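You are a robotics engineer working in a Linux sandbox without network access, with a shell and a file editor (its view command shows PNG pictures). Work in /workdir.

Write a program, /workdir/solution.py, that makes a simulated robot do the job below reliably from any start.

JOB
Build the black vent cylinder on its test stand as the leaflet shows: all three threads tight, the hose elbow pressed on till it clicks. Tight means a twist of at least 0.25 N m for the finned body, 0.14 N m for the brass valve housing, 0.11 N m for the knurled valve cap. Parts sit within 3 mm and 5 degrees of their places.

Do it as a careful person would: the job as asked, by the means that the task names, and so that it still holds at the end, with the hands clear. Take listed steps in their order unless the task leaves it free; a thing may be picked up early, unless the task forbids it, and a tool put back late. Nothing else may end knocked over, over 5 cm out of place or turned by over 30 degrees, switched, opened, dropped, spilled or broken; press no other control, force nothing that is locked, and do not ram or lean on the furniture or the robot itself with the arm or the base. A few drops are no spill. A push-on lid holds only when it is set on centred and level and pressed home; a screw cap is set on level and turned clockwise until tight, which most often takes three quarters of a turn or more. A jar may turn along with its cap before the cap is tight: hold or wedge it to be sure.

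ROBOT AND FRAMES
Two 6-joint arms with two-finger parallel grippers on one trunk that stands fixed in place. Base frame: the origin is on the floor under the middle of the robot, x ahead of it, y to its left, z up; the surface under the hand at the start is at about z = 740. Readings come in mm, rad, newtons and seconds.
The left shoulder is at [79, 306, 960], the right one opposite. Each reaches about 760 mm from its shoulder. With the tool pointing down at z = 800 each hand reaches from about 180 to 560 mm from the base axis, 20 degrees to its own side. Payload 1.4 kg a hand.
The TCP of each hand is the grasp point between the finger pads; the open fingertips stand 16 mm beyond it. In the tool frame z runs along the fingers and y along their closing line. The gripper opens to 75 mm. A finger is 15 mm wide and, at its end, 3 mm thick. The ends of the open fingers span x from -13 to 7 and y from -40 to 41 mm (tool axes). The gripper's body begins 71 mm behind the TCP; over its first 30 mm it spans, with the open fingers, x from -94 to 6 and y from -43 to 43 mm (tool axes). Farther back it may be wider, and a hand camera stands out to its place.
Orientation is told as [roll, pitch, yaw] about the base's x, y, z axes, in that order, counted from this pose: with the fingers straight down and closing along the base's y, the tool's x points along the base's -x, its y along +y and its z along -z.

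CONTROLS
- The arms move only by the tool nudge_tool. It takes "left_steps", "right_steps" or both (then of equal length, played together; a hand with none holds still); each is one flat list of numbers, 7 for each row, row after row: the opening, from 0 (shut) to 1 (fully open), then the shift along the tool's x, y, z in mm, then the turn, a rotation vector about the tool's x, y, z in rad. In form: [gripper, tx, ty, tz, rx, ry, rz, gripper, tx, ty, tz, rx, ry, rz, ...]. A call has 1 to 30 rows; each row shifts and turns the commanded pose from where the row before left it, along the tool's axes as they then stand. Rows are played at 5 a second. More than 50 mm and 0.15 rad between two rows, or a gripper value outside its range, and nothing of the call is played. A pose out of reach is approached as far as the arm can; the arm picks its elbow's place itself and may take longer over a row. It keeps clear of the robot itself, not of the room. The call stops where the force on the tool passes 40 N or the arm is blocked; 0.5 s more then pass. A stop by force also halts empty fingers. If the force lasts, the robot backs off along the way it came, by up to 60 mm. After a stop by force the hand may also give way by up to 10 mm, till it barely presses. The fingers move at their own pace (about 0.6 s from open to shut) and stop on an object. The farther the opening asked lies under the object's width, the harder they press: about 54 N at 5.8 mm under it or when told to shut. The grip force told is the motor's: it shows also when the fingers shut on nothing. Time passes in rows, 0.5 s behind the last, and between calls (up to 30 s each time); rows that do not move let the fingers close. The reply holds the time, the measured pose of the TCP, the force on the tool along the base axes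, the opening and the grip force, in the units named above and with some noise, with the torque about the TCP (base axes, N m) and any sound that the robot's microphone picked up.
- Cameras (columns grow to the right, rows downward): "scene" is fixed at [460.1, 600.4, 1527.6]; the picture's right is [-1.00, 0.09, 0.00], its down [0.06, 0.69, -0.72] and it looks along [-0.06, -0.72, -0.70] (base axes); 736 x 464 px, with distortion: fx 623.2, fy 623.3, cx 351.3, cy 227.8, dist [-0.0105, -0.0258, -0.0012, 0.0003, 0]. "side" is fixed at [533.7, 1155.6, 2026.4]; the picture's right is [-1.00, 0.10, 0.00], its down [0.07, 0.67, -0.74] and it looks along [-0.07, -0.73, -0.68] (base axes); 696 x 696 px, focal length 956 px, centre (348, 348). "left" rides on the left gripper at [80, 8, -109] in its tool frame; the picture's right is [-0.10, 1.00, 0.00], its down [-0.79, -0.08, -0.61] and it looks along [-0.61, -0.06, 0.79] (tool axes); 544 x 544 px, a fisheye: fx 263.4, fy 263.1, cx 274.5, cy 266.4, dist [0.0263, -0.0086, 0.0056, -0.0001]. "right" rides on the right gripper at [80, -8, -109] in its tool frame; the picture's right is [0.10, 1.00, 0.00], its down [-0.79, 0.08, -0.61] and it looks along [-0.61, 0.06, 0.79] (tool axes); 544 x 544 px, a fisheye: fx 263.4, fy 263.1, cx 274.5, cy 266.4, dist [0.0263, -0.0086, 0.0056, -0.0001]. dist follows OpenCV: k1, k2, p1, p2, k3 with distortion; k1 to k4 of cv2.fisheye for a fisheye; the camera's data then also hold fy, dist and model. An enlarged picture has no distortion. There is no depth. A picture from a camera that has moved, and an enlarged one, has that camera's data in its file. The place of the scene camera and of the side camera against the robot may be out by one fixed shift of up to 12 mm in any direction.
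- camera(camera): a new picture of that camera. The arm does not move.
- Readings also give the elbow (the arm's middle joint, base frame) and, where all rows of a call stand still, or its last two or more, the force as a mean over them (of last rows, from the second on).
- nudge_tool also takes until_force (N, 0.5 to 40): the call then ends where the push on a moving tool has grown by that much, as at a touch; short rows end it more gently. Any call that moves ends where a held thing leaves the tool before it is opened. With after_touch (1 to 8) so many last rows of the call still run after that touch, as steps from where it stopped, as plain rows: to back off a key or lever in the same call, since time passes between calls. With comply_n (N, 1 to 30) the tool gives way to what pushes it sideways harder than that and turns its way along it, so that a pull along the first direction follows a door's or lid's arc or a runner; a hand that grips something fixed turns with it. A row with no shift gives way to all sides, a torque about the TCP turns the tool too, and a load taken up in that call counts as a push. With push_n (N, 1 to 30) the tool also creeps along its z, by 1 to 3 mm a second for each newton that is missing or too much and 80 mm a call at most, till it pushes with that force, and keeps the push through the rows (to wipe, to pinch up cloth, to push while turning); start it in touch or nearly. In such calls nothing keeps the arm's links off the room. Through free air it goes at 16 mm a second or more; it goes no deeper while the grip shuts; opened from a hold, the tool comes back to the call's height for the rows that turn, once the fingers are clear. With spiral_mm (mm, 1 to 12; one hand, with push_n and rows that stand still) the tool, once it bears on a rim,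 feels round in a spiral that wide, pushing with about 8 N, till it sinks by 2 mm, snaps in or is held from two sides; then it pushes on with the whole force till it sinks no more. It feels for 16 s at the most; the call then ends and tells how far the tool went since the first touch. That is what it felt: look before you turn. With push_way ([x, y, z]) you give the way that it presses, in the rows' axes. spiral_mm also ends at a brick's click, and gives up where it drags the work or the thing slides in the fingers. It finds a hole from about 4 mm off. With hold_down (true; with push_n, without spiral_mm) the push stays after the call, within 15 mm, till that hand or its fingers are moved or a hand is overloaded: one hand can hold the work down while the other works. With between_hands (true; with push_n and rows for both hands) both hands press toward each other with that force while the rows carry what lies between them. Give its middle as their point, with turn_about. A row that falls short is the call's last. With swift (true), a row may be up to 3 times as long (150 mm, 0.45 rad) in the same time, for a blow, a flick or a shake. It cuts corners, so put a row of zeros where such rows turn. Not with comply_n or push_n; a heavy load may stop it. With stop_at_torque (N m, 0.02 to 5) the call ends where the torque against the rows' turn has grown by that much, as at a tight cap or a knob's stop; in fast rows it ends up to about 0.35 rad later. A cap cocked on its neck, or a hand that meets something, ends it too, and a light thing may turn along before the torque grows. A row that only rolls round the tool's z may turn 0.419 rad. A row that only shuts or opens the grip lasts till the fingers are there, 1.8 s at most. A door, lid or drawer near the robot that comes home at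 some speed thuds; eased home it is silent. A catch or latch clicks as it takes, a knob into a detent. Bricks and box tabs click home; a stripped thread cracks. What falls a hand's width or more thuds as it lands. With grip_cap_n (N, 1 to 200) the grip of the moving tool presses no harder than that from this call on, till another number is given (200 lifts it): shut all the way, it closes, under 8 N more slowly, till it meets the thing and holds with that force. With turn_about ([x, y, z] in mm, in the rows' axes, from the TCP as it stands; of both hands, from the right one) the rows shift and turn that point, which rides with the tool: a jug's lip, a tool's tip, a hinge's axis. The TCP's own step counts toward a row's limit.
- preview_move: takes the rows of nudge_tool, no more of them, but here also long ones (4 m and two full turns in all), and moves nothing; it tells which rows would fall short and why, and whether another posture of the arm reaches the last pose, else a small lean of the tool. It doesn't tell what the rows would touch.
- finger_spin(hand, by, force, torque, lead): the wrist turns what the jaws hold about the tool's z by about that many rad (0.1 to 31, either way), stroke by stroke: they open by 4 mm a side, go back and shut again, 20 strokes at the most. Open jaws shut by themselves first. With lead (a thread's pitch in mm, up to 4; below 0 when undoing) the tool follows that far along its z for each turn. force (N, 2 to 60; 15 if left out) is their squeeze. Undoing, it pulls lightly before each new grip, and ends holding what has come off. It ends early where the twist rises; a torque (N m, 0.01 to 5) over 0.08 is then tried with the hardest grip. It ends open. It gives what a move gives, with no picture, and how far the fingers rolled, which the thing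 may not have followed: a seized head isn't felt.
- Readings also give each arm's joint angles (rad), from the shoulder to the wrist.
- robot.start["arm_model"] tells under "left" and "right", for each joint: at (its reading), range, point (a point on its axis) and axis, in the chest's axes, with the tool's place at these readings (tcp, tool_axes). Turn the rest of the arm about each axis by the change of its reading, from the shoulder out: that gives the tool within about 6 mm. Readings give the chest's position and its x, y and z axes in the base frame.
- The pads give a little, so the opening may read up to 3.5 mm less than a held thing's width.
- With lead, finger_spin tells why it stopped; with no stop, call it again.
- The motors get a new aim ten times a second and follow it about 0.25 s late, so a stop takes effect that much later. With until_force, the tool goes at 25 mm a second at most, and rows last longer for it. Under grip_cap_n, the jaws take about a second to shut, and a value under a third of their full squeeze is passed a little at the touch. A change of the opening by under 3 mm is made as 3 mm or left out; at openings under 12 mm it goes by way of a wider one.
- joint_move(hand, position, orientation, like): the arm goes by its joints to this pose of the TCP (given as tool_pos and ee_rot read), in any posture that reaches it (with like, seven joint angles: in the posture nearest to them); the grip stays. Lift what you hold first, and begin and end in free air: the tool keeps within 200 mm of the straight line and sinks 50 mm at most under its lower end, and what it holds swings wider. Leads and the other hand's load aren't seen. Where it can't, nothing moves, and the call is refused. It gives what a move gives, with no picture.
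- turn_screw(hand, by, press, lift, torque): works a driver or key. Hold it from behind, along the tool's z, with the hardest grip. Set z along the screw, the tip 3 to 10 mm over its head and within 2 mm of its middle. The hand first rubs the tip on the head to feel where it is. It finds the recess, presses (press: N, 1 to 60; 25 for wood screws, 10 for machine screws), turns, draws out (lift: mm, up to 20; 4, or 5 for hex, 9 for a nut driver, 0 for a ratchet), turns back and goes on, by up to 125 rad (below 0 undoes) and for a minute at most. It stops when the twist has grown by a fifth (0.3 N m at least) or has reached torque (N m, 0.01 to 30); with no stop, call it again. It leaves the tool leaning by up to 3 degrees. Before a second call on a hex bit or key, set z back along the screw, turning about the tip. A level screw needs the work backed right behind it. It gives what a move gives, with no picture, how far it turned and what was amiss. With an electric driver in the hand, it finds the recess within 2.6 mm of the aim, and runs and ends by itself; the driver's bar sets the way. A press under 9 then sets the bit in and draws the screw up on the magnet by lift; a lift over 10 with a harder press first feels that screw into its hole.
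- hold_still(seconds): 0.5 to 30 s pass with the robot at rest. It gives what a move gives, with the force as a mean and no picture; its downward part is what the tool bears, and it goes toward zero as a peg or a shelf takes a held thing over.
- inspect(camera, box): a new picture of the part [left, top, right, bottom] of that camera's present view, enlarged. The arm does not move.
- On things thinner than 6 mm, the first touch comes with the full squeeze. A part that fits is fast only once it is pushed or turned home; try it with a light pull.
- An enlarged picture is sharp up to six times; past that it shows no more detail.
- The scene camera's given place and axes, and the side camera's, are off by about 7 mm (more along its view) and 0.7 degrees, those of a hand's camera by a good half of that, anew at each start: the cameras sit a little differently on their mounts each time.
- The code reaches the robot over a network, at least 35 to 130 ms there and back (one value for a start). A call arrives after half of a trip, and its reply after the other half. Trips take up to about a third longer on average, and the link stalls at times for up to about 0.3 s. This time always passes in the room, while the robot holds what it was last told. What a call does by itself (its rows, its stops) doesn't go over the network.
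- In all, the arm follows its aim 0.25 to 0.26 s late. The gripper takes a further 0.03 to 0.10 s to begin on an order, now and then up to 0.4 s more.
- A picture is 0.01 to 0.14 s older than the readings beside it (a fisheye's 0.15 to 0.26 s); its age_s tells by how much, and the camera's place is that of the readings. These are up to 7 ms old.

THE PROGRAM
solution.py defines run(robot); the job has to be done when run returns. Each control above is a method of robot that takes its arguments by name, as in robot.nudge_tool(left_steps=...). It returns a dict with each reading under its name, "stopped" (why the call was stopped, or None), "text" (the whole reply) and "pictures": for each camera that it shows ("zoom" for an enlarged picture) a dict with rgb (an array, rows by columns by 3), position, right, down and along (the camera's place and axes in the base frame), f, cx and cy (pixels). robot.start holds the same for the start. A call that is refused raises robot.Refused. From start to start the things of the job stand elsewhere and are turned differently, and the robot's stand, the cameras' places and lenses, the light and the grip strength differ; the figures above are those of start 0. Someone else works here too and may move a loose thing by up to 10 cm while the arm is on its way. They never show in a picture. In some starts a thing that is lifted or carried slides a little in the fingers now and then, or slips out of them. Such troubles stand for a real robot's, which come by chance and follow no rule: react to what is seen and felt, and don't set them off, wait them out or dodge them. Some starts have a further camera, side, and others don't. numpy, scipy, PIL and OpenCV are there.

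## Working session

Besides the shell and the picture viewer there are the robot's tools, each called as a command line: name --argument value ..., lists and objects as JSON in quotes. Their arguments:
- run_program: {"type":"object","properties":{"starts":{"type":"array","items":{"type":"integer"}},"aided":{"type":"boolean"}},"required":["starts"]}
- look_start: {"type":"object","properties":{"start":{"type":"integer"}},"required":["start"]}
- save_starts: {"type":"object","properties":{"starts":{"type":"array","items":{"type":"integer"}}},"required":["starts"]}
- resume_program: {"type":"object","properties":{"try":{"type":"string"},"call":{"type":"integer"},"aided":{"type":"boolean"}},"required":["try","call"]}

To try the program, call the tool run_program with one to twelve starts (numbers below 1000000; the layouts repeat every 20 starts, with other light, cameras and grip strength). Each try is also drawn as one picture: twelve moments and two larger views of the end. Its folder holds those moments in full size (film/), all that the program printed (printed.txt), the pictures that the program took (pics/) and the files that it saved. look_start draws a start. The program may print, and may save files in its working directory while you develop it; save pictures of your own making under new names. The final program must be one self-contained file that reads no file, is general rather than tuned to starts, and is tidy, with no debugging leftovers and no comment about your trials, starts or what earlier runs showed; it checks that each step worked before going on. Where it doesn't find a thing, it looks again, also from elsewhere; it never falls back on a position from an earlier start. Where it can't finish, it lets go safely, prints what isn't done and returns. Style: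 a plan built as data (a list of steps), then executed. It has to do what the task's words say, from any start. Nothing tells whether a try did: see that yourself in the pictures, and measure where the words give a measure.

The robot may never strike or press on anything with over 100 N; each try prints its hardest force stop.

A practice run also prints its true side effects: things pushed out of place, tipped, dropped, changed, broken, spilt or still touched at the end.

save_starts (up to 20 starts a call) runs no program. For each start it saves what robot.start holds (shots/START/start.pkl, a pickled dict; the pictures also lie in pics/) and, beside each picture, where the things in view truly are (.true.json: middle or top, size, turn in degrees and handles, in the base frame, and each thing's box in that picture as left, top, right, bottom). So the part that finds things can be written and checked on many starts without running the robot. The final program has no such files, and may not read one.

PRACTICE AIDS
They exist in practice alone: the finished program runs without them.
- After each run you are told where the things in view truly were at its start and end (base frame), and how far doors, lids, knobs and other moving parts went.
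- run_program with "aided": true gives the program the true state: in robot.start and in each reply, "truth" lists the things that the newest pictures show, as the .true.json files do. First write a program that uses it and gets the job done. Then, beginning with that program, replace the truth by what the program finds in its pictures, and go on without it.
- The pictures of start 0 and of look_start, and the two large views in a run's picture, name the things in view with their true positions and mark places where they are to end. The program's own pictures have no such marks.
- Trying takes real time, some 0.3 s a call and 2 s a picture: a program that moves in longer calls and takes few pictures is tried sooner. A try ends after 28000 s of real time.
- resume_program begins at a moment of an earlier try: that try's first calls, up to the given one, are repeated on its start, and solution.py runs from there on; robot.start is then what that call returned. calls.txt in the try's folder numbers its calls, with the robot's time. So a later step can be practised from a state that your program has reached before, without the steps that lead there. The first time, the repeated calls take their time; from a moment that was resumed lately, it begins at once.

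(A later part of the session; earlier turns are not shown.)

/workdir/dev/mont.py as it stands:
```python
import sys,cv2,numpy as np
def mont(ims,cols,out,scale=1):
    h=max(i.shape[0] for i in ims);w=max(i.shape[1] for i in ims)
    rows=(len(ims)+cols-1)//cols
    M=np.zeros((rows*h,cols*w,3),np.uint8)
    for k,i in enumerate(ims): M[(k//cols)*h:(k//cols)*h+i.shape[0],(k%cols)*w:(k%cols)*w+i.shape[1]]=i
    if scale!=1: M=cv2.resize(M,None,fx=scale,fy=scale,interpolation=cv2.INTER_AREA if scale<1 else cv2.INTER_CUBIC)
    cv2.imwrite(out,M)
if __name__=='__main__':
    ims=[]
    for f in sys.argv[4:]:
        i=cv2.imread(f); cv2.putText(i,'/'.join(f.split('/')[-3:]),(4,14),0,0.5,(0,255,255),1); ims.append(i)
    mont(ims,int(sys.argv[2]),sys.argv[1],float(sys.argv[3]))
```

```bash
cd /workdir; cat src/p9_build.py; cat dev/lg.sh; cat dev/plan.py
```

```text
# ----------------------------------------------------------------------------------------------------- building

def take_watch(arm, point):
    """Brings the idle hand's camera near a point."""
    gap, yaw = arm.clearance(arm.cell.blocks(), WIDEST), arm.facing(point)
    for back, up, aside in itertools.product((130, 170, 220), (50, 100, 150), (0, .35)):
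        T = hand_pose(point - back * heading(yaw - arm.side * aside) + up * UP, yaw, .75)
        if gap(arm.solve(T)) > 25:
            arm.grip(WIDEST)
            return arm.travel(T)


class Mating:
    """A held part on its way down the axis of the part that guides it."""

    def __init__(self, arm, guide, spin):
        self.arm, self.part, self.guide, self.spin = arm, arm.held, guide, spin

    def aim(self, height):
        return spun(self.guide.pose(), self.spin) @ pose(UP * height) @ inv(self.part.T)

    def offset(self):
        return apply(inv(self.guide.pose()), self.part.place())

    def watch(self):
        cell = self.arm.cell
        if not cell.look(self.guide) and not any(cell.look(thing) for thing in cell.stack[::-1]):
            raise Trouble("the stand is no longer where it was")
        follow_load(self.arm)

    def line_up(self, height):
        for _ in range(4):
            self.arm.settle(self.aim(height), .8)
            self.watch()
            if np.linalg.norm(twist_to(self.arm.goal, self.aim(height)) * (1, 1, .5, 30, 30, 0)) < .7:
                return

    def press(self, depth, force):
        """Goes down by depth from where the part is, keeping it on the axis."""
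        height = self.offset()[2]
        self.arm.trim(self.aim(height), .5)
        self.arm.glide(self.aim(height - depth), pace=3, force=-UP * force)
        return height - self.offset()[2]

    def wiggle(self, force):
        T = self.arm.goal
        path = [pose(2.5 * np.sin(a / 4) * heading(a)) @ T for a in np.linspace(0, 2 * TURN, 16)]
        self.arm.go([self.arm.solve(T) for T in path], -UP * force)

    def sink(self, entry, release, firmest):
        """Lets the part down, feeling its way. Tells whether it got as deep as release."""
        force, wiggles = 0., 0
        while self.offset()[2] > release:
            height = self.offset()[2]
            if self.press(np.clip(min(entry - height, height - release), 2.5, 8), force) > .8:
                force = max(force - 1, 0)
            elif force < firmest:
                force += firmest / 3
            elif wiggles == 2:
                return False
            else:
                self.wiggle(force)
                self.watch()
                wiggles += 1
            if self.offset()[2] <= release:
                self.arm.cell.stir()
                self.watch()
        return True

    def turn(self, angle):
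        spins, height, path = self.spin - np.linspace(0, angle, 10), self.offset()[2], []
        for self.spin in spins:
            path.append(self.arm.solve(self.aim(height)))
        self.arm.follow(path, -UP * (3 + self.part.kind.weight), stop_at_torque=.3)

    def snap(self):
        cell = self.arm.cell
        cell.heard = ""
        for force in (6, 11, 15, 18, 21, 24, 27, 30, 33):
            self.press(.5, force)
            if "snap" in cell.heard:
                return
        raise Trouble(f"the {self.part.name} did not click")


def seated(cell, part, lowest, highest):
    """Looks whether a part sits on the axis of its guide, between two heights."""
    cell.stir()
    cell.look(part.parent)
    for doubt in (1, 5):
        part.loosen(doubt * np.array([.2, .2, 1.2, .01, .01, 0]))
        seen = cell.look(part)
        if seen != 0:
            x, y, z = part.T[:3, 3]
            return np.hypot(x, y) < 2.5 and lowest < z < highest and part.T[2, 2] > np.cos(.08)
    part.known = False
    return False


def mount(cell, part, guide, stops, release, rest, firmest=3., turn=0., snaps=False):
    """Lets a part down the axis of a guide. Heights are those of its foot over the guide's foot.

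    It is lined up over each of the stops and let go at release, from where it comes to rest.
    """
    part, guide = cell.things[part], cell.things[guide]
    take_stock(cell)
    top = stops[0] + HOVER
    places = [guide.pose() @ spun(pose(UP * z), -a) for z, a in ((top, 0), (release, 0), (release, turn))]
    spins = [bearing((inv(guide.pose()) @ cell.stand.pose())[:3, 0])] if part.kind.period == TURN else ALL_ROUND
    arm = fetch(cell, part, places, spins)
    mating = Mating(arm, guide, best_spin(arm, part, inv(part.T), places, spins)[1])
    arm.travel(mating.aim(top))
    arm.retreat = arm.goal
    take_watch(arm.other, apply(guide.pose(), UP * stops[0]))
    mating.watch()
    for _ in range(4):
        for height in (stops[0] + 7, *stops):
            mating.line_up(height + 3)
        if mating.sink(stops[-1], release, firmest):
            break
    else:
        raise Trouble(f"the {part.name} does not go onto the {guide.name}")
    if turn:
        mating.turn(turn)
    if snaps:
        mating.snap()
    let_go(arm, guide, spun(pose(UP * rest), mating.spin), (.3, .3, 1, .01, .01, 0))
    if not seated(cell, part, rest - 2, rest + 2):
        raise Trouble(f"the {part.name} does not sit in its place")
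    cell.stack.append(part)


BRACE_HEIGHTS = {"sleeve": 39, "body": 24}


def brace_pose(part, yaw, back=0.):
    """The hand lying nearly level round a part of the stack, or drawn back from there."""
    return hand_pose(apply(part.pose(), UP * BRACE_HEIGHTS[part.name]) - (2 + back) * heading(yaw) + UP * back * .8, yaw, 1.21)


def stroke_pose(part, hold, yaw, lean):
    return grasp_pose(apply(part.pose(), UP * hold.low), yaw, lean)


def plan_strokes(cell, part, hold, braced):
    """The arm that turns, its lean, the yaws between which it can swing, and the yaw of the hand that holds."""
    options, blocks = [], cell.blocks(*cell.stack)
    for turner in cell.arms:
        holder = turner.other
        gap = holder.clearance(blocks, WIDEST, dip=15)
        effort, yaw = min((holder.effort(gap, *(brace_pose(braced, yaw, back) for back in (0, 30, 60))), yaw)
                          for yaw in holder.facing(part.place()) + np.linspace(-.9, .9, 13))
        if np.isinf(effort):
            continue
        gap = turner.clearance(blocks, hold.opening, beside=holder.solve(brace_pose(braced, yaw)))
        yaws = turner.facing(part.place()) + np.linspace(-1.6, 1.6, 17)
        for lean in np.arange(.1, .75, .07):
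            free = [turner.effort(gap, *(raised(stroke_pose(part, hold, a, lean), z) for z in (-4, 3))) < 3 for a in yaws]
            for is_free, run in itertools.groupby(zip(free, yaws), key=lambda entry: entry[0]):
                span = [a for _, a in run]
                middle = raised(stroke_pose(part, hold, np.mean(span), lean), 45)
                if is_free and len(span) > 3 and turner.effort(gap, middle) < 3:
                    options.append((effort + 2 * abs(lean - .2) - np.ptp(span), turner, lean, span[0], span[-1], yaw))
    if not options:
        raise Trouble(f"the two hands cannot get at the {part.name}")
    return min(options, key=lambda option: option[0])[1:]


class Wrench:
    """A hand that turns a part of the stack stroke by stroke and feels the twist."""

    def __init__(self, arm, part, hold, lean, last, first):
        self.arm, self.part, self.hold, self.lean, self.last, self.first = arm, part, hold, lean, last, first
        self.yaw, self.twists = (first + last) / 2, [.06]

    def aim(self, yaw, height=0.):
        return raised(stroke_pose(self.part, self.hold, yaw, self.lean), height)

    def twist(self):
        """The twist last felt, beyond that of the free run."""
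        return self.twists[-1] - np.percentile(self.twists, 40)

    def arrive(self):
        arm = self.arm
        arm.grip(self.hold.opening)
        arm.travel(self.aim(self.yaw, 45))
        arm.retreat = arm.goal
        arm.cell.stir()
        arm.cell.look(self.part)
        arm.settle(self.aim(self.yaw, 30), 2.5)
        arm.glide(self.aim(self.yaw, 1))

    def swing(self, yaw, pace, height=0., force=0., **options):
        yaws = np.linspace(self.yaw, yaw, int(abs(yaw - self.yaw) / pace) + 2)[1:]
        stop = self.arm.follow([self.arm.solve(self.aim(a, height)) for a in yaws], -UP * force, **options)
        self.yaw = yaw + wrap(bearing(self.arm.goal[:3, 1]) - TURN / 4 - yaw)
        return stop

    def regrip(self):
        arm, hold = self.arm, self.hold
        arm.grip(hold.opening)
        self.swing(self.first - ((self.first + .2 - hold.yaws - bearing(self.part.pose()[:3, 0])) % TURN - .2).min().clip(0), .14, 1)
        arm.cell.stir()
        self.part.unsettle(.2)
        arm.cell.look(self.part, [arm.camera])
        arm.settle(self.aim(self.yaw), 1.5)
        arm.grip(0)

    def turn(self, angle, pitch):
        """Turns the part clockwise by up to that angle, with a new grip if need be. Tells how far it went."""
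        if self.arm.opening or self.yaw < self.last + .05:
            self.regrip()
            angle = min(angle, .2)
        if not self.hold.fits(self.arm.width):
            raise Trouble(f"the fingers have no hold on the {self.part.name}")
        start = self.yaw
        self.swing(max(start - angle, self.last), .12, force=2., stop_at_torque=.6)
        self.part.T = raised(spun(self.part.T, self.yaw - start), pitch * (self.yaw - start) / TURN)
        self.twists.append(self.arm.moment[2])
        return start - self.yaw

    def leave(self):
        self.swing(self.yaw + self.twist() / 10, .1)
        self.arm.grip(self.hold.opening)
        self.swing((self.first + self.last) / 2, .14, 2)
        self.arm.withdraw()


def brace(arm, part, yaw):
    arm.grip(WIDEST)
    arm.travel(brace_pose(part, yaw, 60))
    arm.retreat = arm.goal
    arm.cell.look(part)
    for back in (45, 10, 0):
        arm.settle(brace_pose(part, yaw, back), 1.5)
    arm.grip(0)
    if not part.kind.hold.fits(arm.width):
        raise Trouble(f"the fingers missed the {part.name}")


def screw(cell, part, hold, braced, pitch, home, torque):
    """One hand holds the braced part while the other turns a part down to home, till it meets the torque."""
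    part, braced = cell.things[part], cell.things[braced]
    park(cell)
    turner, lean, last, first, side = plan_strokes(cell, part, hold, braced)
    brace(turner.other, braced, side)
    wrench = Wrench(turner, part, hold, lean, last, first)
    wrench.arrive()
    to_go, strained = (part.T[2, 3] - home) / pitch * TURN, 0
    while wrench.twist() < torque and strained < .9:
        if to_go < -2.5 * TURN:
            raise Trouble(f"the {part.name} does not come tight")
        snug = wrench.twist() > .35 * torque
        turned = wrench.turn(.07 if snug else max(to_go - .7 * TURN, .3), pitch * (to_go > 0))
        to_go, strained = to_go - turned, (strained + turned) * snug
    wrench.leave()
    turner.other.withdraw()
    if not seated(cell, part, home - 1.5, home + 1.2):
        raise Trouble(f"the {part.name} is not screwed home")


# --------------------------------------------------------------------------------------------------------- plan

BOSS = Hold(111.5, 34, FULL)
HEXAGON = Hold(13, 25.7, FULL, ALL_ROUND[::4])
KNURL = Hold(9, 26, FULL)

PLAN = [
    ("find the parts", survey, {}),
    ("bring the stand within reach of both hands", site_stand, {}),
    ("slide the sleeve over the pipe", mount,
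     dict(part="sleeve", guide="stand", stops=[60], release=21.5, rest=20, firmest=4.5)),
    ("lay the washer over the stud", mount, dict(part="washer", guide="sleeve", stops=[72], release=66, rest=58)),
    ("start the finned body on the stud", mount,
     dict(part="body", guide="sleeve", stops=[72], release=69, rest=68, firmest=6., turn=1.)),
    ("screw the finned body tight", screw, dict(part="body", hold=BOSS, braced="sleeve", pitch=2, home=62, torque=.5)),
    ("start the brass housing in the body", mount,
     dict(part="housing", guide="body", stops=[123], release=118, rest=117, turn=1.)),
    ("screw the brass housing tight", screw,
     dict(part="housing", hold=HEXAGON, braced="body", pitch=1.25, home=113, torque=.35)),
    ("drop in the poppet, head down", mount,
     dict(part="poppet", guide="housing", stops=[38], release=29, rest=24, firmest=1.5)),
    ("set the spring over the poppet", mount,
     dict(part="spring", guide="poppet", stops=[26], release=12, rest=5, firmest=1.5)),
    ("start the cap on the housing", mount,
     dict(part="cap", guide="housing", stops=[52, 38], release=36.4, rest=35.5, turn=1.)),
    ("screw the cap tight", screw, dict(part="cap", hold=KNURL, braced="body", pitch=1.25, home=32, torque=.28)),
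    ("press the hose elbow on till it clicks", mount,
     dict(part="elbow", guide="cap", stops=[34], release=28, rest=24, snaps=True)),
    ("clear the hands", park, {}),
]


def recover(cell):
    """Frees both hands after a step has gone wrong."""
    for arm in sorted(cell.arms, key=lambda arm: -arm.goal[2, 3]):
        if arm.held and not arm.held.kind.hold.fits(arm.width):
            arm.held.known, arm.held = False, None
        arm.withdraw()
    park(cell)
    for arm in cell.arms:
        if arm.held:
            set_down(arm, free_places(cell, arm.held, np.eye(4), [cell.stand.place()], [arm])[0], ALL_ROUND)


def run(robot):
    cell = Cell(robot)
    for number, (title, skill, arguments) in enumerate(PLAN):
        for attempt in range(ATTEMPTS):
            try:
                if attempt:
                    recover(cell)
                skill(cell, **arguments)
                break
            except Trouble as trouble:
                print(f"{title}: {trouble}")
        else:
            print("Not done: " + "; ".join(step[0] for step in PLAN[number:]))
            return
    print("The vent cylinder is built.")


ATTEMPTS = 4
# usage: lg.sh run from to [exclude-regex]
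awk -v a=$2 -v b=$3 '$1>=a && $1<=b' /workdir/runs/$1*/log.txt | grep -vE "${4:- see .* ok |settle|grip }" | sed -E 's/ +/ /g; s/np.float64//g; s/\[ /[/g; s/; the commanded.*//; s/([0-9]\.[0-9]{2})[0-9]+/\1/g' | cut -c1-170
import sys,pickle,time,os;sys.path.insert(0,'dev')
os.environ['OMP_NUM_THREADS']=os.environ['OPENBLAS_NUM_THREADS']='1'
from main import *
from top import things
from mont import mont
np.set_printoptions(precision=0,suppress=True)
class R: pass
def make(s):
    r=R();r.start=pickle.load(open(f'shots/{s}/start.pkl','rb'));cell=Cell(r)
    for n,t in things(s).items():
        if n in cell.things:
            th=cell.things[n];th.put(None,spun(pose((*t['centre'][:2],740+th.kind.lift)),np.radians(t['yaw'])),np.zeros(6))
    cell.outline=np.vstack([apply(t.pose(),t.kind.shape.points) for t in cell.others()]);cell.bounds=ConvexHull(cell.outline[:,:2]).equations
    for a in cell.arms:
        a.joints.q=a.solve(lookout(a,*LOOKOUTS[0]));a.joints.correct(0)
    return cell
def lean(G): return np.arccos(-G[2,2])
if __name__=='__main__':
  ims=[];k=.29
  for s in (map(int,sys.argv[1:]) if sys.argv[1:] else range(20)):
    t0=time.time();cell=make(s);out=[]
    im=np.full((265,400,3),255,np.uint8);px=lambda p:np.int32(np.c_[200-p[:,1]*k,262-p[:,0]*k])
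    def draw(t,c): cv2.polylines(im,[cv2.convexHull(px(apply(t.pose(),t.kind.shape.points)))],True,c,1)
    for t in cell.others(): draw(t,(0,0,0))
    for it in range(6):
        way,bl=way_to_site(cell)
        if len(way)<3: break
        for t in sorted(bl,key=lambda t:-t.kind.height):
            for spot in free_places(cell,t,t.pose(),way,[min(cell.arms,key=lambda a:a.reach(t.place()))]):
                spot=spot[:3,3];c=best_grasp(cell,t,t.pose(),[pose(spot+UP*h) for h in (0,45)],ALL_ROUND)
                if c: break
            out.append('MOVE '+t.name+('' if c else ' FAIL'));cv2.polylines(im,[px(np.array([t.place(),spot]))],False,(255,0,0));t.T=pose(spot);draw(t,(255,0,0))
        if not bl:
            c=best_grasp(cell,cell.stand,cell.stand.pose(),shifts=way[::-4]-way[0]);out.append('drag %d %s'%(10*len(way),c and (c[0].name[0],"%.1f"%lean(c[1]))))
            cell.stand.T=pose(way[-1]-way[0])@cell.stand.T;cv2.polylines(im,[px(way)],False,(0,0,255));draw(cell.stand,(0,0,255))
    cv2.polylines(im,[cv2.convexHull(px(cell.outline))],True,(0,200,0),1)
    out.append('r %d %d |'%tuple(a.reach(cell.stand.place()) for a in cell.arms))
    for title,skill,A in PLAN:
        if skill is mount:
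            p,g=cell.things[A['part']],cell.things[A['guide']]
            places=[g.pose()@spun(pose(UP*z),-a) for z,a in ((A['stops'][0]+HOVER,0),(A['release'],0),(A['release'],A.get('turn',0)))]
            c=best_grasp(cell,p,p.pose(),places,[0] if p.name=='elbow' else ALL_ROUND);out.append(p.name[:2]+(':%s%.1f'%(c[0].name[0],lean(c[1])) if c else ':RELAY' if best_grasp(cell,p,p.pose()) else ':NONE'))
            if p.kind.lift: cell.fixtures.append(Block(p.pose(),26,28,at=-UP*22))
            p.put(g,pose(UP*A['rest']),np.zeros(6));cell.stack.append(p)
        if skill is screw:
            p=cell.things[A['part']]
            try: t,l,a,b,y=plan_strokes(cell,p,A['hold'],cell.things[A['braced']]);out.append('[%s%.1f %.1f %.1f]'%(t.name[0],l,b-a,y-t.other.facing(p.place())))
            except Trouble: out.append('[NOSCREW]')
            p.T=pose(UP*A['home'])
    print(s,' '.join(out),'%.0fs'%(time.time()-t0));cv2.putText(im,str(s),(3,255),0,.5,(0,0,0),1);cv2.rectangle(im,(0,0),(399,264),0,1);ims.append(im)
  mont(ims,4,'tmp/a.png')
```

```bash
cd /workdir; grep -n "DBG" dev/main.py; df -h . | tail -1; du -sh runs; free -m
```

```text
1173:            DBG(side, camera.name, round(squareness,2), round(print_contrast,4))
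/dev/vda        252G  4.6G   77G   6% /
3.0G	runs
               total        used        free      shared  buff/cache   available
Mem:            3984         352        3499          13         370        3632
Swap:              0           0           0
```

run_program --starts '[18,3,7,4,15,11,1,2]' --aided true

```text
start 18: the program did not end by itself; ended at 18792 s after 23200 calls; force stops 0; side effects: vent fins is still touched; vent valve cap is still touched; picture: runs/034_start18/film.png
truly, at the start (base frame, mm): vent test stand middle [560.0, 209.0, 770.0], turned -95.0 degrees; vent sleeve middle [389.0, 134.0, 776.0], turned 127.0 degrees; sealing washer middle [540.0, 328.0, 764.0], turned 150.0 degrees; valve poppet middle [463.0, 35.0, 753.0], turned -34.0 degrees; valve spring middle [425.0, -100.0, 751.0], turned -10.0 degrees; finned body middle [331.0, 277.0, 801.0], turned -115.0 degrees; brass valve housing middle [695.0, -38.0, 759.0], turned 30.0 degrees; knurled valve cap middle [485.0, -228.0, 757.0], turned -27.0 degrees; hose elbow middle [646.0, -189.0, 751.0], turned -150.0 degrees; valve parts board middle [545.0, -105.0, 753.0], turned -90.0 degrees; washer rest middle [540.0, 328.0, 753.0], turned -120.0 degrees
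truly, at the end (base frame, mm): vent test stand middle [504.0, 153.0, 770.0], turned -94.0 degrees; vent sleeve middle [504.0, 153.0, 796.0], turned 130.0 degrees; sealing washer middle [504.0, 154.0, 820.0], turned 124.0 degrees; valve poppet middle [504.0, 153.0, 972.0], turned -25.0 degrees; valve spring middle [504.0, 153.0, 976.0], turned 14.0 degrees; finned body middle [504.0, 153.0, 883.0], turned -119.0 degrees; brass valve housing middle [504.0, 153.0, 954.0], turned 71.0 degrees; knurled valve cap middle [504.0, 153.0, 986.0], turned 158.0 degrees; hose elbow middle [646.0, -189.0, 751.0], turned -150.0 degrees; washer rest middle [539.0, 328.0, 753.0], turned -120.0 degrees; valve parts board middle [545.0, -105.0, 753.0], turned -90.0 degrees; vent leaflet middle [844.0, 66.0, 873.0], turned -86.0 degrees

start 3: the program ran to its end; ended at 652 s after 817 calls; force stops 0; side effects: none; picture: runs/034_start3/film.png
truly, at the start (base frame, mm): vent test stand middle [665.0, -109.0, 770.0], turned 71.0 degrees; vent sleeve middle [355.0, -213.0, 776.0], turned -13.0 degrees; sealing washer middle [463.0, 69.0, 764.0], turned -170.0 degrees; valve poppet middle [506.0, -532.0, 753.0], turned 172.0 degrees; valve spring middle [462.0, -237.0, 751.0], turned 73.0 degrees; finned body middle [624.0, 26.0, 801.0], turned -11.0 degrees; brass valve housing middle [475.0, -132.0, 759.0], turned -149.0 degrees; knurled valve cap middle [572.0, -240.0, 757.0], turned 12.0 degrees; hose elbow middle [665.0, -233.0, 751.0], turned -168.0 degrees; washer rest middle [463.0, 69.0, 753.0], turned -80.0 degrees; valve parts board middle [545.0, -405.0, 753.0], turned -90.0 degrees; black coax plug middle [519.0, 297.0, 747.0], turned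 -90.0 degrees
truly, at the end (base frame, mm): vent test stand middle [439.0, -111.0, 770.0], turned 70.0 degrees; vent sleeve middle [438.0, -111.0, 796.0], turned 70.0 degrees; sealing washer middle [428.0, -100.0, 828.0], turned -93.0 degrees; valve poppet middle [506.0, -532.0, 753.0], turned 172.0 degrees; valve spring middle [462.0, -237.0, 751.0], turned 73.0 degrees; finned body middle [624.0, 26.0, 801.0], turned -11.0 degrees; brass valve housing middle [377.0, -337.0, 759.0], turned 166.0 degrees; knurled valve cap middle [572.0, -240.0, 757.0], turned 12.0 degrees; hose elbow middle [665.0, -233.0, 751.0], turned -168.0 degrees; white coax plug middle [519.0, 387.0, 747.0], turned -90.0 degrees; black coax plug middle [519.0, 353.0, 747.0], turned -90.0 degrees; white coax plug middle [519.0, 443.0, 747.0], turned -90.0 degrees; black coax plug middle [519.0, 297.0, 747.0], turned -90.0 degrees; valve parts board middle [545.0, -405.0, 753.0], turned -90.0 degrees; test load middle [610.0, 530.0, 791.0], turned -90.0 degrees; white coax lead middle [635.0, 414.0, 743.0]
slide the sleeve over the pipe: the right arm was stopped: stopped in row 7 (right hand): the held thing left the tool; the commanded pose is now the measured one
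lay the washer over the stud: the washer does not go onto the sleeve
lay the washer over the stud: the washer is no longer where it was
lay the washer over the stud: the right arm was stopped: stopped in row 2 (right hand): the held thing left the tool; the commanded pose is now the measured one
lay the washer over the stud: the left arm has no free way
Not done: lay the washer over the stud; start the finned body on the stud; screw the finned body tight; start the brass housing in the body; screw the brass housing tight; drop in the poppet, head down; set the spring over the poppet; start the cap on the housing; screw the cap tight; press the hose elbow on till it clicks; clear the hands
cpu 57

start 7: the program ran to its end; ended at 1131 s after 1194 calls; force stops 0; side effects: none; picture: runs/034_start7/film.png
truly, at the start (base frame, mm): vent test stand middle [344.0, 128.0, 770.0], turned -169.0 degrees; vent sleeve middle [301.0, 334.0, 776.0], turned -4.0 degrees; sealing washer middle [511.0, 436.0, 764.0], turned 178.0 degrees; valve poppet middle [562.0, 93.0, 753.0], turned 1.0 degrees; valve spring middle [528.0, -76.0, 751.0], turned -49.0 degrees; finned body middle [439.0, 256.0, 801.0], turned -79.0 degrees; brass valve housing middle [454.0, 149.0, 759.0], turned 175.0 degrees; knurled valve cap middle [560.0, -163.0, 757.0], turned -164.0 degrees; hose elbow middle [462.0, -227.0, 751.0], turned 165.0 degrees; washer rest middle [511.0, 436.0, 753.0], turned -92.0 degrees; valve parts board middle [445.0, -105.0, 753.0], turned -90.0 degrees; vent leaflet middle [729.0, 143.0, 873.0], turned -84.0 degrees
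truly, at the end (base frame, mm): vent test stand middle [344.0, 128.0, 770.0], turned -169.0 degrees; vent sleeve middle [344.0, 128.0, 796.0], turned -61.0 degrees; sealing washer middle [344.0, 128.0, 820.0], turned 120.0 degrees; valve poppet middle [344.0, 128.0, 972.0], turned -11.0 degrees; valve spring middle [344.0, 128.0, 976.0], turned -4.0 degrees; finned body middle [344.0, 128.0, 883.0], turned -94.0 degrees; brass valve housing middle [344.0, 128.0, 954.0], turned -113.0 degrees; knurled valve cap middle [344.0, 128.0, 984.0], turned -97.0 degrees; hose elbow middle [341.0, 121.0, 1003.0], turned -114.0 degrees; washer rest middle [510.0, 436.0, 753.0], turned -93.0 degrees; valve parts board middle [445.0, -105.0, 753.0], turned -90.0 degrees; black coax plug middle [420.0, 597.0, 747.0], turned -90.0 degrees
The vent cylinder is built.
cpu 82

start 4: the program did not end by itself; ended at 21872 s after 28382 calls; force stops 0; side effects: vent fins is still touched; vent valve is still touched; picture: runs/034_start4/film.png
truly, at the start (base frame, mm): vent test stand middle [679.0, -103.0, 770.0], turned -120.0 degrees; vent sleeve middle [534.0, -57.0, 776.0], turned 58.0 degrees; sealing washer middle [734.0, 190.0, 764.0], turned 151.0 degrees; valve poppet middle [361.0, -97.0, 753.0], turned -158.0 degrees; valve spring middle [436.0, -64.0, 751.0], turned 2.0 degrees; finned body middle [477.0, 36.0, 801.0], turned -39.0 degrees; brass valve housing middle [339.0, -153.0, 759.0], turned 116.0 degrees; knurled valve cap middle [489.0, -305.0, 757.0], turned 155.0 degrees; hose elbow middle [421.0, -328.0, 751.0], turned -142.0 degrees; valve parts board middle [382.0, -247.0, 753.0], turned -135.0 degrees
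truly, at the end (base frame, mm): vent test stand middle [514.0, -124.0, 770.0], turned -125.0 degrees; vent sleeve middle [514.0, -124.0, 796.0], turned 85.0 degrees; sealing washer middle [513.0, -124.0, 820.0], turned 148.0 degrees; valve poppet middle [361.0, -97.0, 753.0], turned -158.0 degrees; valve spring middle [436.0, -64.0, 751.0], turned 2.0 degrees; finned body middle [514.0, -124.0, 883.0], turned -58.0 degrees; brass valve housing middle [514.0, -124.0, 957.0], turned 32.0 degrees; knurled valve cap middle [489.0, -305.0, 757.0], turned 155.0 degrees; hose elbow middle [421.0, -328.0, 751.0], turned -142.0 degrees; valve parts board middle [382.0, -247.0, 753.0], turned -135.0 degrees; vent leaflet middle [749.0, -341.0, 873.0], turned -139.0 degrees; washer rest middle [734.0, 190.0, 753.0], turned -119.0 degrees
bring the stand within reach of both hands: the right arm was stopped: stopped in row 4 (right hand): the arm was blocked; the commanded pose is now the measured one
bring the stand within reach of both hands: the right arm was stopped: stopped in row 4 (right hand): the arm was blocked; the commanded pose is now the measured one
lay the washer over the stud: the washer does not go onto the sleeve

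start 15: the program ran to its end; ended at 1680 s after 1682 calls; force stops 0; side effects: none; picture: runs/034_start15/film.png
truly, at the start (base frame, mm): vent test stand middle [655.0, 74.0, 770.0], turned 5.0 degrees; vent sleeve middle [479.0, 87.0, 776.0], turned -162.0 degrees; sealing washer middle [430.0, 436.0, 764.0], turned -176.0 degrees; valve poppet middle [424.0, 104.0, 753.0], turned 12.0 degrees; valve spring middle [524.0, -225.0, 751.0], turned -120.0 degrees; finned body middle [564.0, 258.0, 801.0], turned 16.0 degrees; brass valve housing middle [625.0, 170.0, 759.0], turned 60.0 degrees; knurled valve cap middle [553.0, 164.0, 757.0], turned -52.0 degrees; hose elbow middle [562.0, -228.0, 751.0], turned -33.0 degrees; washer rest middle [430.0, 436.0, 753.0], turned -86.0 degrees; valve parts board middle [545.0, -105.0, 753.0], turned -90.0 degrees
truly, at the end (base frame, mm): vent test stand middle [423.0, 103.0, 770.0], turned -3.0 degrees; vent sleeve middle [313.0, -278.0, 768.0], turned 102.0 degrees; sealing washer middle [336.0, -273.0, 768.0], turned 102.0 degrees; finned body middle [398.0, -259.0, 768.0], turned -78.0 degrees; brass valve housing middle [467.0, -245.0, 768.0], turned 102.0 degrees; knurled valve cap middle [497.0, -238.0, 768.0], turned -78.0 degrees; hose elbow middle [519.0, -233.0, 758.0], turned 138.0 degrees; washer rest middle [430.0, 436.0, 753.0], turned -86.0 degrees; black coax plug middle [520.0, 597.0, 747.0], turned -90.0 degrees; valve parts board middle [545.0, -105.0, 753.0], turned -90.0 degrees; black coax plug middle [520.0, 653.0, 747.0], turned -90.0 degrees; white coax plug middle [520.0, 687.0, 747.0], turned -90.0 degrees
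press the hose elbow on till it clicks: the right arm was stopped: stopped in row 3 (right hand): the arm was blocked; the commanded pose is now the measured one
press the hose elbow on till it clicks: the left arm has no free way
press the hose elbow on till it clicks: the left arm has no free way
press the hose elbow on till it clicks: the left arm has no free way
Not done: press the hose elbow on till it clicks; clear the hands
cpu 225

start 11: the program ran to its end; ended at 1194 s after 1280 calls; force stops 0; side effects: none; picture: runs/034_start11/film.png
truly, at the start (base frame, mm): vent test stand middle [484.0, 294.0, 770.0], turned -103.0 degrees; vent sleeve middle [417.0, 512.0, 776.0], turned 56.0 degrees; sealing washer middle [302.0, 598.0, 764.0], turned -167.0 degrees; valve poppet middle [492.0, 393.0, 753.0], turned 28.0 degrees; valve spring middle [559.0, 142.0, 751.0], turned -151.0 degrees; finned body middle [288.0, 411.0, 801.0], turned 70.0 degrees; brass valve housing middle [546.0, 480.0, 759.0], turned -163.0 degrees; knurled valve cap middle [323.0, 161.0, 757.0], turned -137.0 degrees; hose elbow middle [554.0, 79.0, 751.0], turned 117.0 degrees; valve parts board middle [445.0, 95.0, 753.0], turned -90.0 degrees; washer rest middle [302.0, 598.0, 753.0], turned -77.0 degrees
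truly, at the end (base frame, mm): vent test stand middle [376.0, 265.0, 770.0], turned -105.0 degrees; vent sleeve middle [377.0, 266.0, 796.0], turned 37.0 degrees; sealing washer middle [377.0, 266.0, 820.0], turned 130.0 degrees; valve poppet middle [377.0, 266.0, 972.0], turned 17.0 degrees; valve spring middle [377.0, 266.0, 976.0], turned -136.0 degrees; finned body middle [377.0, 266.0, 883.0], turned 69.0 degrees; brass valve housing middle [377.0, 266.0, 954.0], turned -146.0 degrees; knurled valve cap middle [377.0, 266.0, 984.0], turned -88.0 degrees; hose elbow middle [374.0, 258.0, 1003.0], turned -107.0 degrees; valve parts board middle [445.0, 95.0, 753.0], turned -90.0 degrees; washer rest middle [301.0, 598.0, 753.0], turned -77.0 degrees
The vent cylinder is built.
cpu 91

start 1: the program did not end by itself; ended at 20481 s after 26609 calls; force stops 0; side effects: vent fins is still touched; vent valve is still touched; picture: runs/034_start1/film.png
truly, at the start (base frame, mm): vent test stand middle [503.0, -128.0, 770.0], turned -144.0 degrees; vent sleeve middle [526.0, 24.0, 776.0], turned -47.0 degrees; sealing washer middle [647.0, 86.0, 764.0], turned 119.0 degrees; valve poppet middle [439.0, -325.0, 753.0], turned 8.0 degrees; valve spring middle [466.0, -46.0, 751.0], turned 107.0 degrees; finned body middle [643.0, -156.0, 801.0], turned -165.0 degrees; brass valve housing middle [435.0, 10.0, 759.0], turned 135.0 degrees; knurled valve cap middle [336.0, -131.0, 757.0], turned -111.0 degrees; hose elbow middle [426.0, -377.0, 751.0], turned 1.0 degrees; valve parts board middle [382.0, -247.0, 753.0], turned -135.0 degrees
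truly, at the end (base frame, mm): vent test stand middle [503.0, -129.0, 770.0], turned -145.0 degrees; vent sleeve middle [502.0, -129.0, 796.0], turned -89.0 degrees; sealing washer middle [503.0, -129.0, 820.0], turned 77.0 degrees; valve poppet middle [439.0, -325.0, 753.0], turned 8.0 degrees; valve spring middle [466.0, -46.0, 751.0], turned 107.0 degrees; finned body middle [502.0, -129.0, 883.0], turned -150.0 degrees; brass valve housing middle [502.0, -129.0, 957.0], turned -21.0 degrees; knurled valve cap middle [336.0, -131.0, 757.0], turned -111.0 degrees; hose elbow middle [426.0, -377.0, 751.0], turned 1.0 degrees; valve parts board middle [382.0, -247.0, 753.0], turned -135.0 degrees; washer rest middle [647.0, 86.0, 753.0], turned -151.0 degrees; vent leaflet middle [768.0, -322.0, 873.0], turned -142.0 degrees

start 2: the program did not end by itself; ended at 21581 s after 27530 calls; force stops 0; side effects: vent fins is still touched; vent valve is still touched; picture: runs/034_start2/film.png
truly, at the start (base frame, mm): vent test stand middle [472.0, -117.0, 770.0], turned 89.0 degrees; vent sleeve middle [467.0, 103.0, 776.0], turned -104.0 degrees; sealing washer middle [568.0, 77.0, 764.0], turned 180.0 degrees; valve poppet middle [465.0, -36.0, 753.0], turned -163.0 degrees; valve spring middle [613.0, -320.0, 751.0], turned 174.0 degrees; finned body middle [588.0, -74.0, 801.0], turned -151.0 degrees; brass valve housing middle [491.0, 37.0, 759.0], turned 173.0 degrees; knurled valve cap middle [610.0, -281.0, 757.0], turned 124.0 degrees; hose elbow middle [376.0, -292.0, 751.0], turned -154.0 degrees; valve parts board middle [495.0, -305.0, 753.0], turned -90.0 degrees; black coax plug middle [469.0, 397.0, 747.0],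 turned -90.0 degrees; black coax plug middle [469.0, 453.0, 747.0], turned -90.0 degrees; white coax plug middle [469.0, 487.0, 747.0], turned -90.0 degrees; white coax plug middle [469.0, 543.0, 747.0], turned -90.0 degrees; black coax lead middle [585.0, 424.0, 743.0]; white coax lead middle [585.0, 514.0, 743.0]
truly, at the end (base frame, mm): vent test stand middle [473.0, -119.0, 770.0], turned 88.0 degrees; vent sleeve middle [473.0, -119.0, 796.0], turned -148.0 degrees; sealing washer middle [472.0, -119.0, 820.0], turned 126.0 degrees; valve poppet middle [465.0, -36.0, 753.0], turned -163.0 degrees; valve spring middle [613.0, -320.0, 751.0], turned 174.0 degrees; finned body middle [473.0, -119.0, 883.0], turned -151.0 degrees; brass valve housing middle [473.0, -119.0, 958.0], turned 34.0 degrees; knurled valve cap middle [610.0, -281.0, 757.0], turned 124.0 degrees; hose elbow middle [376.0, -292.0, 751.0], turned -154.0 degrees; valve parts board middle [495.0, -305.0, 753.0], turned -90.0 degrees; washer rest middle [567.0, 78.0, 753.0], turned -91.0 degrees; vent leaflet middle [767.0, -98.0, 873.0], turned -82.0 degrees
```

```bash
cd /workdir; df -h . | tail -1; for s in 18 4 1 2; do echo == $s; grep -n ">> screw" runs/034_start$s/log.txt; tail -3 runs/034_start$s/log.txt | cut -c1-200; done
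```

```text
/dev/vda        252G  6.9G   75G   9% /
== 18
397: 453   302 >> screw body cpu 36
601: 675   569 >> screw housing cpu 47
948:1109  1020 >> screw cap cpu 77
23199 18791   < turn 0.00 z 33.57 tw -0.03 Mz -0.03 0.02 w 24.5 [0. 0. 0. 0. 0. 0.]
23200 18792    ! left hand out of reach, approached as far as the arm can: row 1 (row 1: the arm would meet the other arm; short by 6.0 mm and 0.087 rad)
23200 18792   < turn 0.00 z 33.57 tw -0.04 Mz -0.04 0.06 w 24.5 [0. 0. 0. 0. 0. 0.]
== 4
811: 937   654 >> screw body cpu 62
999:1170   920 >> screw housing cpu 75
28380 21870   < turn 0.00 z 116.62 tw 0.01 Mz 0.00 -0.01 w 23.0 [0. 0. 0. 0. 0. 0.]
28381 21871    ! right hand out of reach, approached as far as the arm can: row 1 (row 1: the arm would meet the other arm; short by 9.0 mm and 0.07 rad)
28381 21871   < turn 0.00 z 116.62 tw 0.03 Mz 0.02 -0.04 w 23.0 [0. 0. 0. 0. 0. 0.]
== 1
427: 468   304 >> screw body cpu 33
607: 683   547 >> screw housing cpu 45
26607 20480   < turn 0.00 z 116.45 tw 0.02 Mz 0.01 0.03 w 23.0 [0. 0. 0. 0. 0. 0.]
26608 20480    ! right hand out of reach, approached as far as the arm can: row 1 (row 1: the arm would meet the other arm; short by 9.0 mm and 0.122 rad)
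26608 20480   < turn 0.00 z 116.45 tw 0.01 Mz 0.00 0.01 w 23.0 [0. 0. 0. 0. 0. 0.]
== 2
396: 444   277 >> screw body cpu 34
576: 663   528 >> screw housing cpu 44
27528 21579   < turn 0.00 z 116.69 tw 0.03 Mz 0.02 -0.02 w 22.9 [0. 0. 0. 0. 0. 0.]
27529 21580    ! right hand out of reach, approached as far as the arm can: row 1 (row 1: the arm would meet the other arm; short by 10.0 mm and 0.105 rad)
27529 21580   < turn 0.00 z 116.69 tw 0.00 Mz -0.01 0.03 w 22.9 [0. 0. 0. 0. 0. 0.]
```

```bash
cd /workdir; sh dev/lg.sh 034_start1/ 683 740 | head -50; for s in 18 4 1 2 7 11 15 3; do echo == $s; grep "plan_strokes" runs/034_start$s/log.txt; grep -c "meet the other" runs/034_start$s/log.txt; done
```

```text
== 18
 455   311   < plan_strokes left [ 0.4 -1.5  0.9  0.8]
 677   579   < plan_strokes left [ 0.5 -1.5  0.9  0.8]
1111  1028   < plan_strokes left [ 0.5 -1.3  0.7  0.8]
22047
== 4
 939   662   < plan_strokes right [ 0.4 -0.6  1.4 -0.8]
1172   929   < plan_strokes right [ 0.5 -0.6  1.4 -0.8]
27184
== 1
 470   312   < plan_strokes right [ 0.5 -0.8  1.6 -0.6]
 685   556   < plan_strokes right [ 0.5 -0.8  1.6 -0.8]
25896
== 2
 446   285   < plan_strokes right [ 0.3 -0.8  1.6 -0.8]
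 665   536   < plan_strokes right [ 0.5 -0.8  1.6 -0.8]
26837
== 7
 434   292   < plan_strokes left [ 0.2 -2.1  1.1  1.1]
 628   524   < plan_strokes left [ 0.2 -2.1  1.1  1. ]
 982   883   < plan_strokes left [ 0.3 -1.7  0.7  1.1]
0
== 11
 506   325   < plan_strokes left [ 0.2 -1.7  1.5  0.8]
 745   610   < plan_strokes left [ 0.2 -1.7  1.5  1.1]
1075   957   < plan_strokes left [ 0.2 -1.5  1.3  1.1]
0
== 15
 570   459   < plan_strokes left [ 0.2 -1.7  0.7  0.9]
 774   720   < plan_strokes left [ 0.4 -1.7  0.7  0.9]
1143  1125   < plan_strokes left [ 0.5 -1.5  0.5  0.9]
0
== 3
0awk: fatal: cannot open file `/workdir/runs/034_start1/*/log.txt' for reading: No such file or directory
```

```bash
cd /workdir; ls runs/034_start1/ | grep -v "^s0" ; ls runs/034_start1/film; tail -3 runs/034_start1/calls.txt | cut -c1-400
```

```text
calls.txt
film
film.png
log.txt
pics
printed.txt
solution.py
step00_0.pkl
step01_147.pkl
step02_156.pkl
step03_275.pkl
step04_363.pkl
step05_468.pkl
step06_595.pkl
step07_683.pkl
00_0s.png
01_231s.png
02_1015s.png
03_2090s.png
04_3154s.png
05_4758s.png
06_7175s.png
07_8812s.png
08_10819s.png
09_13285s.png
10_17170s.png
11_20481s.png
26607 20479.6 s nudge_tool
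26608 20480.4 s nudge_tool
26609 20481.2 s nudge_tool
```

```bash
cd /workdir; sed -i 's#runs/\$1\*/log#runs/$1/log#' dev/lg.sh; sh dev/lg.sh 034_start1 683 722 | head -40; echo; sh dev/lg.sh 034_start18 1109 1160 | head -30; for s in 18 4 1 2; do for f in runs/034_start$s/log.txt; do head -1500 $f > /tmp/l; mv /tmp/l $f; done; done
```

```text
 683 547 < seated housing [0. -0.1 116.8] [-0.1 0.1]
 683 547 >> screw housing cpu 45
 684 553 OFF left [6. -2.2 3.5 1.1 1.3 -2.6] q [0.1 -0.3 1.8 1.1 0. 0. ] sag [0 0 0 0 0 0]
 685 556 < plan_strokes right [0.5 -0.8 1.6 -0.8]
 712 586 OFF right [2.6 2.3 10.1 1.3 -2. 0.7] q [0.3 0.6 1. 1.2 -0.5 -1. ] sag [0 9 -10 8 0 1]
 712 586 < turn 0.20 z 116.80 tw -0.00 Mz 0.05 -0.05 w 23.0 [-0.2 0.1 0.7 0.3 -0.2 0.6]
 713 590 ! right hand out of reach, approached as far as the arm can: row 16 (row 16: the arm would meet the other arm; short by 1.0 mm and 0.10 rad)
 713 590 < turn 1.73 z 116.46 tw 0.00 Mz 0.05 0.03 w 23.0 [0. 0. 0. 0. 0. 0.]
 714 590 ! right hand out of reach, approached as far as the arm can: row 1 (row 1: the arm would meet the other arm; short by 12.0 mm and 0.12 rad)
 714 590 < turn 0.00 z 116.46 tw 0.03 Mz 0.08 -0.04 w 23.0 [0. 0. 0. 0. 0. 0.]
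 715 591 ! right hand out of reach, approached as far as the arm can: row 1 (row 1: the arm would meet the other arm; short by 11.0 mm and 0.12 rad)
 715 591 < turn 0.00 z 116.46 tw -0.03 Mz 0.02 -0.02 w 23.0 [0. 0. 0. 0. 0. 0.]
 716 592 ! right hand out of reach, approached as far as the arm can: row 1 (row 1: the arm would meet the other arm; short by 12.0 mm and 0.12 rad)
 716 592 < turn -0.00 z 116.46 tw 0.00 Mz 0.05 0.05 w 23.0 [0. 0. 0. 0. 0. 0.]
 717 593 ! right hand out of reach, approached as far as the arm can: row 1 (row 1: the arm would meet the other arm; short by 12.0 mm and 0.12 rad)
 717 593 < turn 0.00 z 116.46 tw 0.00 Mz 0.05 0.04 w 23.0 [0. 0. 0. 0. 0. 0.]
 718 593 ! right hand out of reach, approached as far as the arm can: row 1 (row 1: the arm would meet the other arm; short by 11.0 mm and 0.12 rad)
 718 593 < turn 0.00 z 116.46 tw 0.01 Mz 0.06 0.04 w 23.0 [0. 0. 0. 0. 0. 0.]
 719 594 ! right hand out of reach, approached as far as the arm can: row 1 (row 1: the arm would meet the other arm; short by 12.0 mm and 0.12 rad)
 719 594 < turn 0.00 z 116.46 tw 0.00 Mz 0.05 0.01 w 23.0 [0. 0. 0. 0. 0. 0.]
 720 595 ! right hand out of reach, approached as far as the arm can: row 1 (row 1: the arm would meet the other arm; short by 12.0 mm and 0.12 rad)
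 720 595 < turn 0.00 z 116.46 tw -0.03 Mz 0.02 0.06 w 23.0 [0. 0. 0. 0. 0. 0.]
 721 596 ! right hand out of reach, approached as far as the arm can: row 1 (row 1: the arm would meet the other arm; short by 11.0 mm and 0.12 rad)
 721 596 < turn 0.00 z 116.46 tw -0.05 Mz 0.00 0.01 w 23.0 [0. 0. 0. 0. 0. 0.]
 722 596 ! right hand out of reach, approached as far as the arm can: row 1 (row 1: the arm would meet the other arm; short by 12.0 mm and 0.12 rad)
 722 596 < turn 0.00 z 116.46 tw -0.03 Mz 0.02 0.02 w 23.0 [0. 0. 0. 0. 0. 0.]

1109 1020 < seated cap [-0. -0. 35.6] [0.1 0.1]
1109 1020 >> screw cap cpu 77
1111 1028 < plan_strokes left [0.5 -1.3 0.7 0.8]
1138 1059 OFF left [2.4 1.8 7.4 -0. -1.6 1.1] q [-0.4 0.6 1. 1.2 -0.4 -0.8] sag [-3 10 -17 5 -2 3]
1138 1059 < turn 0.20 z 35.54 tw -0.02 Mz 0.00 0.02 w 24.8 [0.1 0.3 -0.3 0.6 0.1 0.6]
1139 1063 OFF left [1.3 1. 6.9 -0.9 -1.6 1.2] q [-0.3 0.6 0.9 1.3 0.3 1. ] sag [-3 10 -17 5 -2 3]
1139 1063 < turn 1.77 z 35.19 tw 0.01 Mz 0.06 0.05 w 24.8 [0.3 0.9 -0.8 -0. -0.4 0.9]
1146 1073 OFF left [2.5 1.5 8. -0.5 -1.5 2.2] q [-0.4 0.6 0.9 1.3 -0.4 -0.9] sag [-3 10 -17 5 -2 3]
1146 1073 < turn 0.20 z 35.13 tw -0.01 Mz 0.03 0.06 w 24.8 [0.2 -0.1 0.3 0.1 0.2 1.7]
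1147 1076 OFF left [1.7 0.6 7.9 -1. -1.5 2.3] q [-0.3 0.6 0.9 1.3 0.3 1. ] sag [-3 10 -17 5 -2 3]
1147 1076 < turn 1.80 z 34.77 tw 0.07 Mz 0.12 0.06 w 24.8 [0.7 0.5 0.2 -0.1 -0.1 2. ]
1153 1084 OFF left [-0.9 2.1 0.4 -0.2 0.1 1.8] q [-0.4 0.6 0.9 1.3 -0.4 -1. ] sag [-3 4 -2 -4 1 17]
1155 1087 OFF left [3. 1.7 7.5 -0.4 -1.7 2.3] q [-0.4 0.6 1. 1.2 -0.4 -0.8] sag [-3 4 -2 -4 1 17]
1155 1087 < turn 0.20 z 34.72 tw 0.02 Mz 0.08 0.09 w 24.8 [-0.2 0.5 -1.4 0.4 0.2 1. ]
1156 1091 OFF left [1.8 2.3 7. -0.9 -1.3 2.3] q [-0.3 0.6 0.9 1.3 0.3 1. ] sag [-3 4 -2 -4 1 17]
1156 1091 < turn 1.74 z 34.38 tw 0.04 Mz 0.10 0.02 w 24.8 [0.9 1.8 -1.6 -0.1 -0.4 1.3]
```

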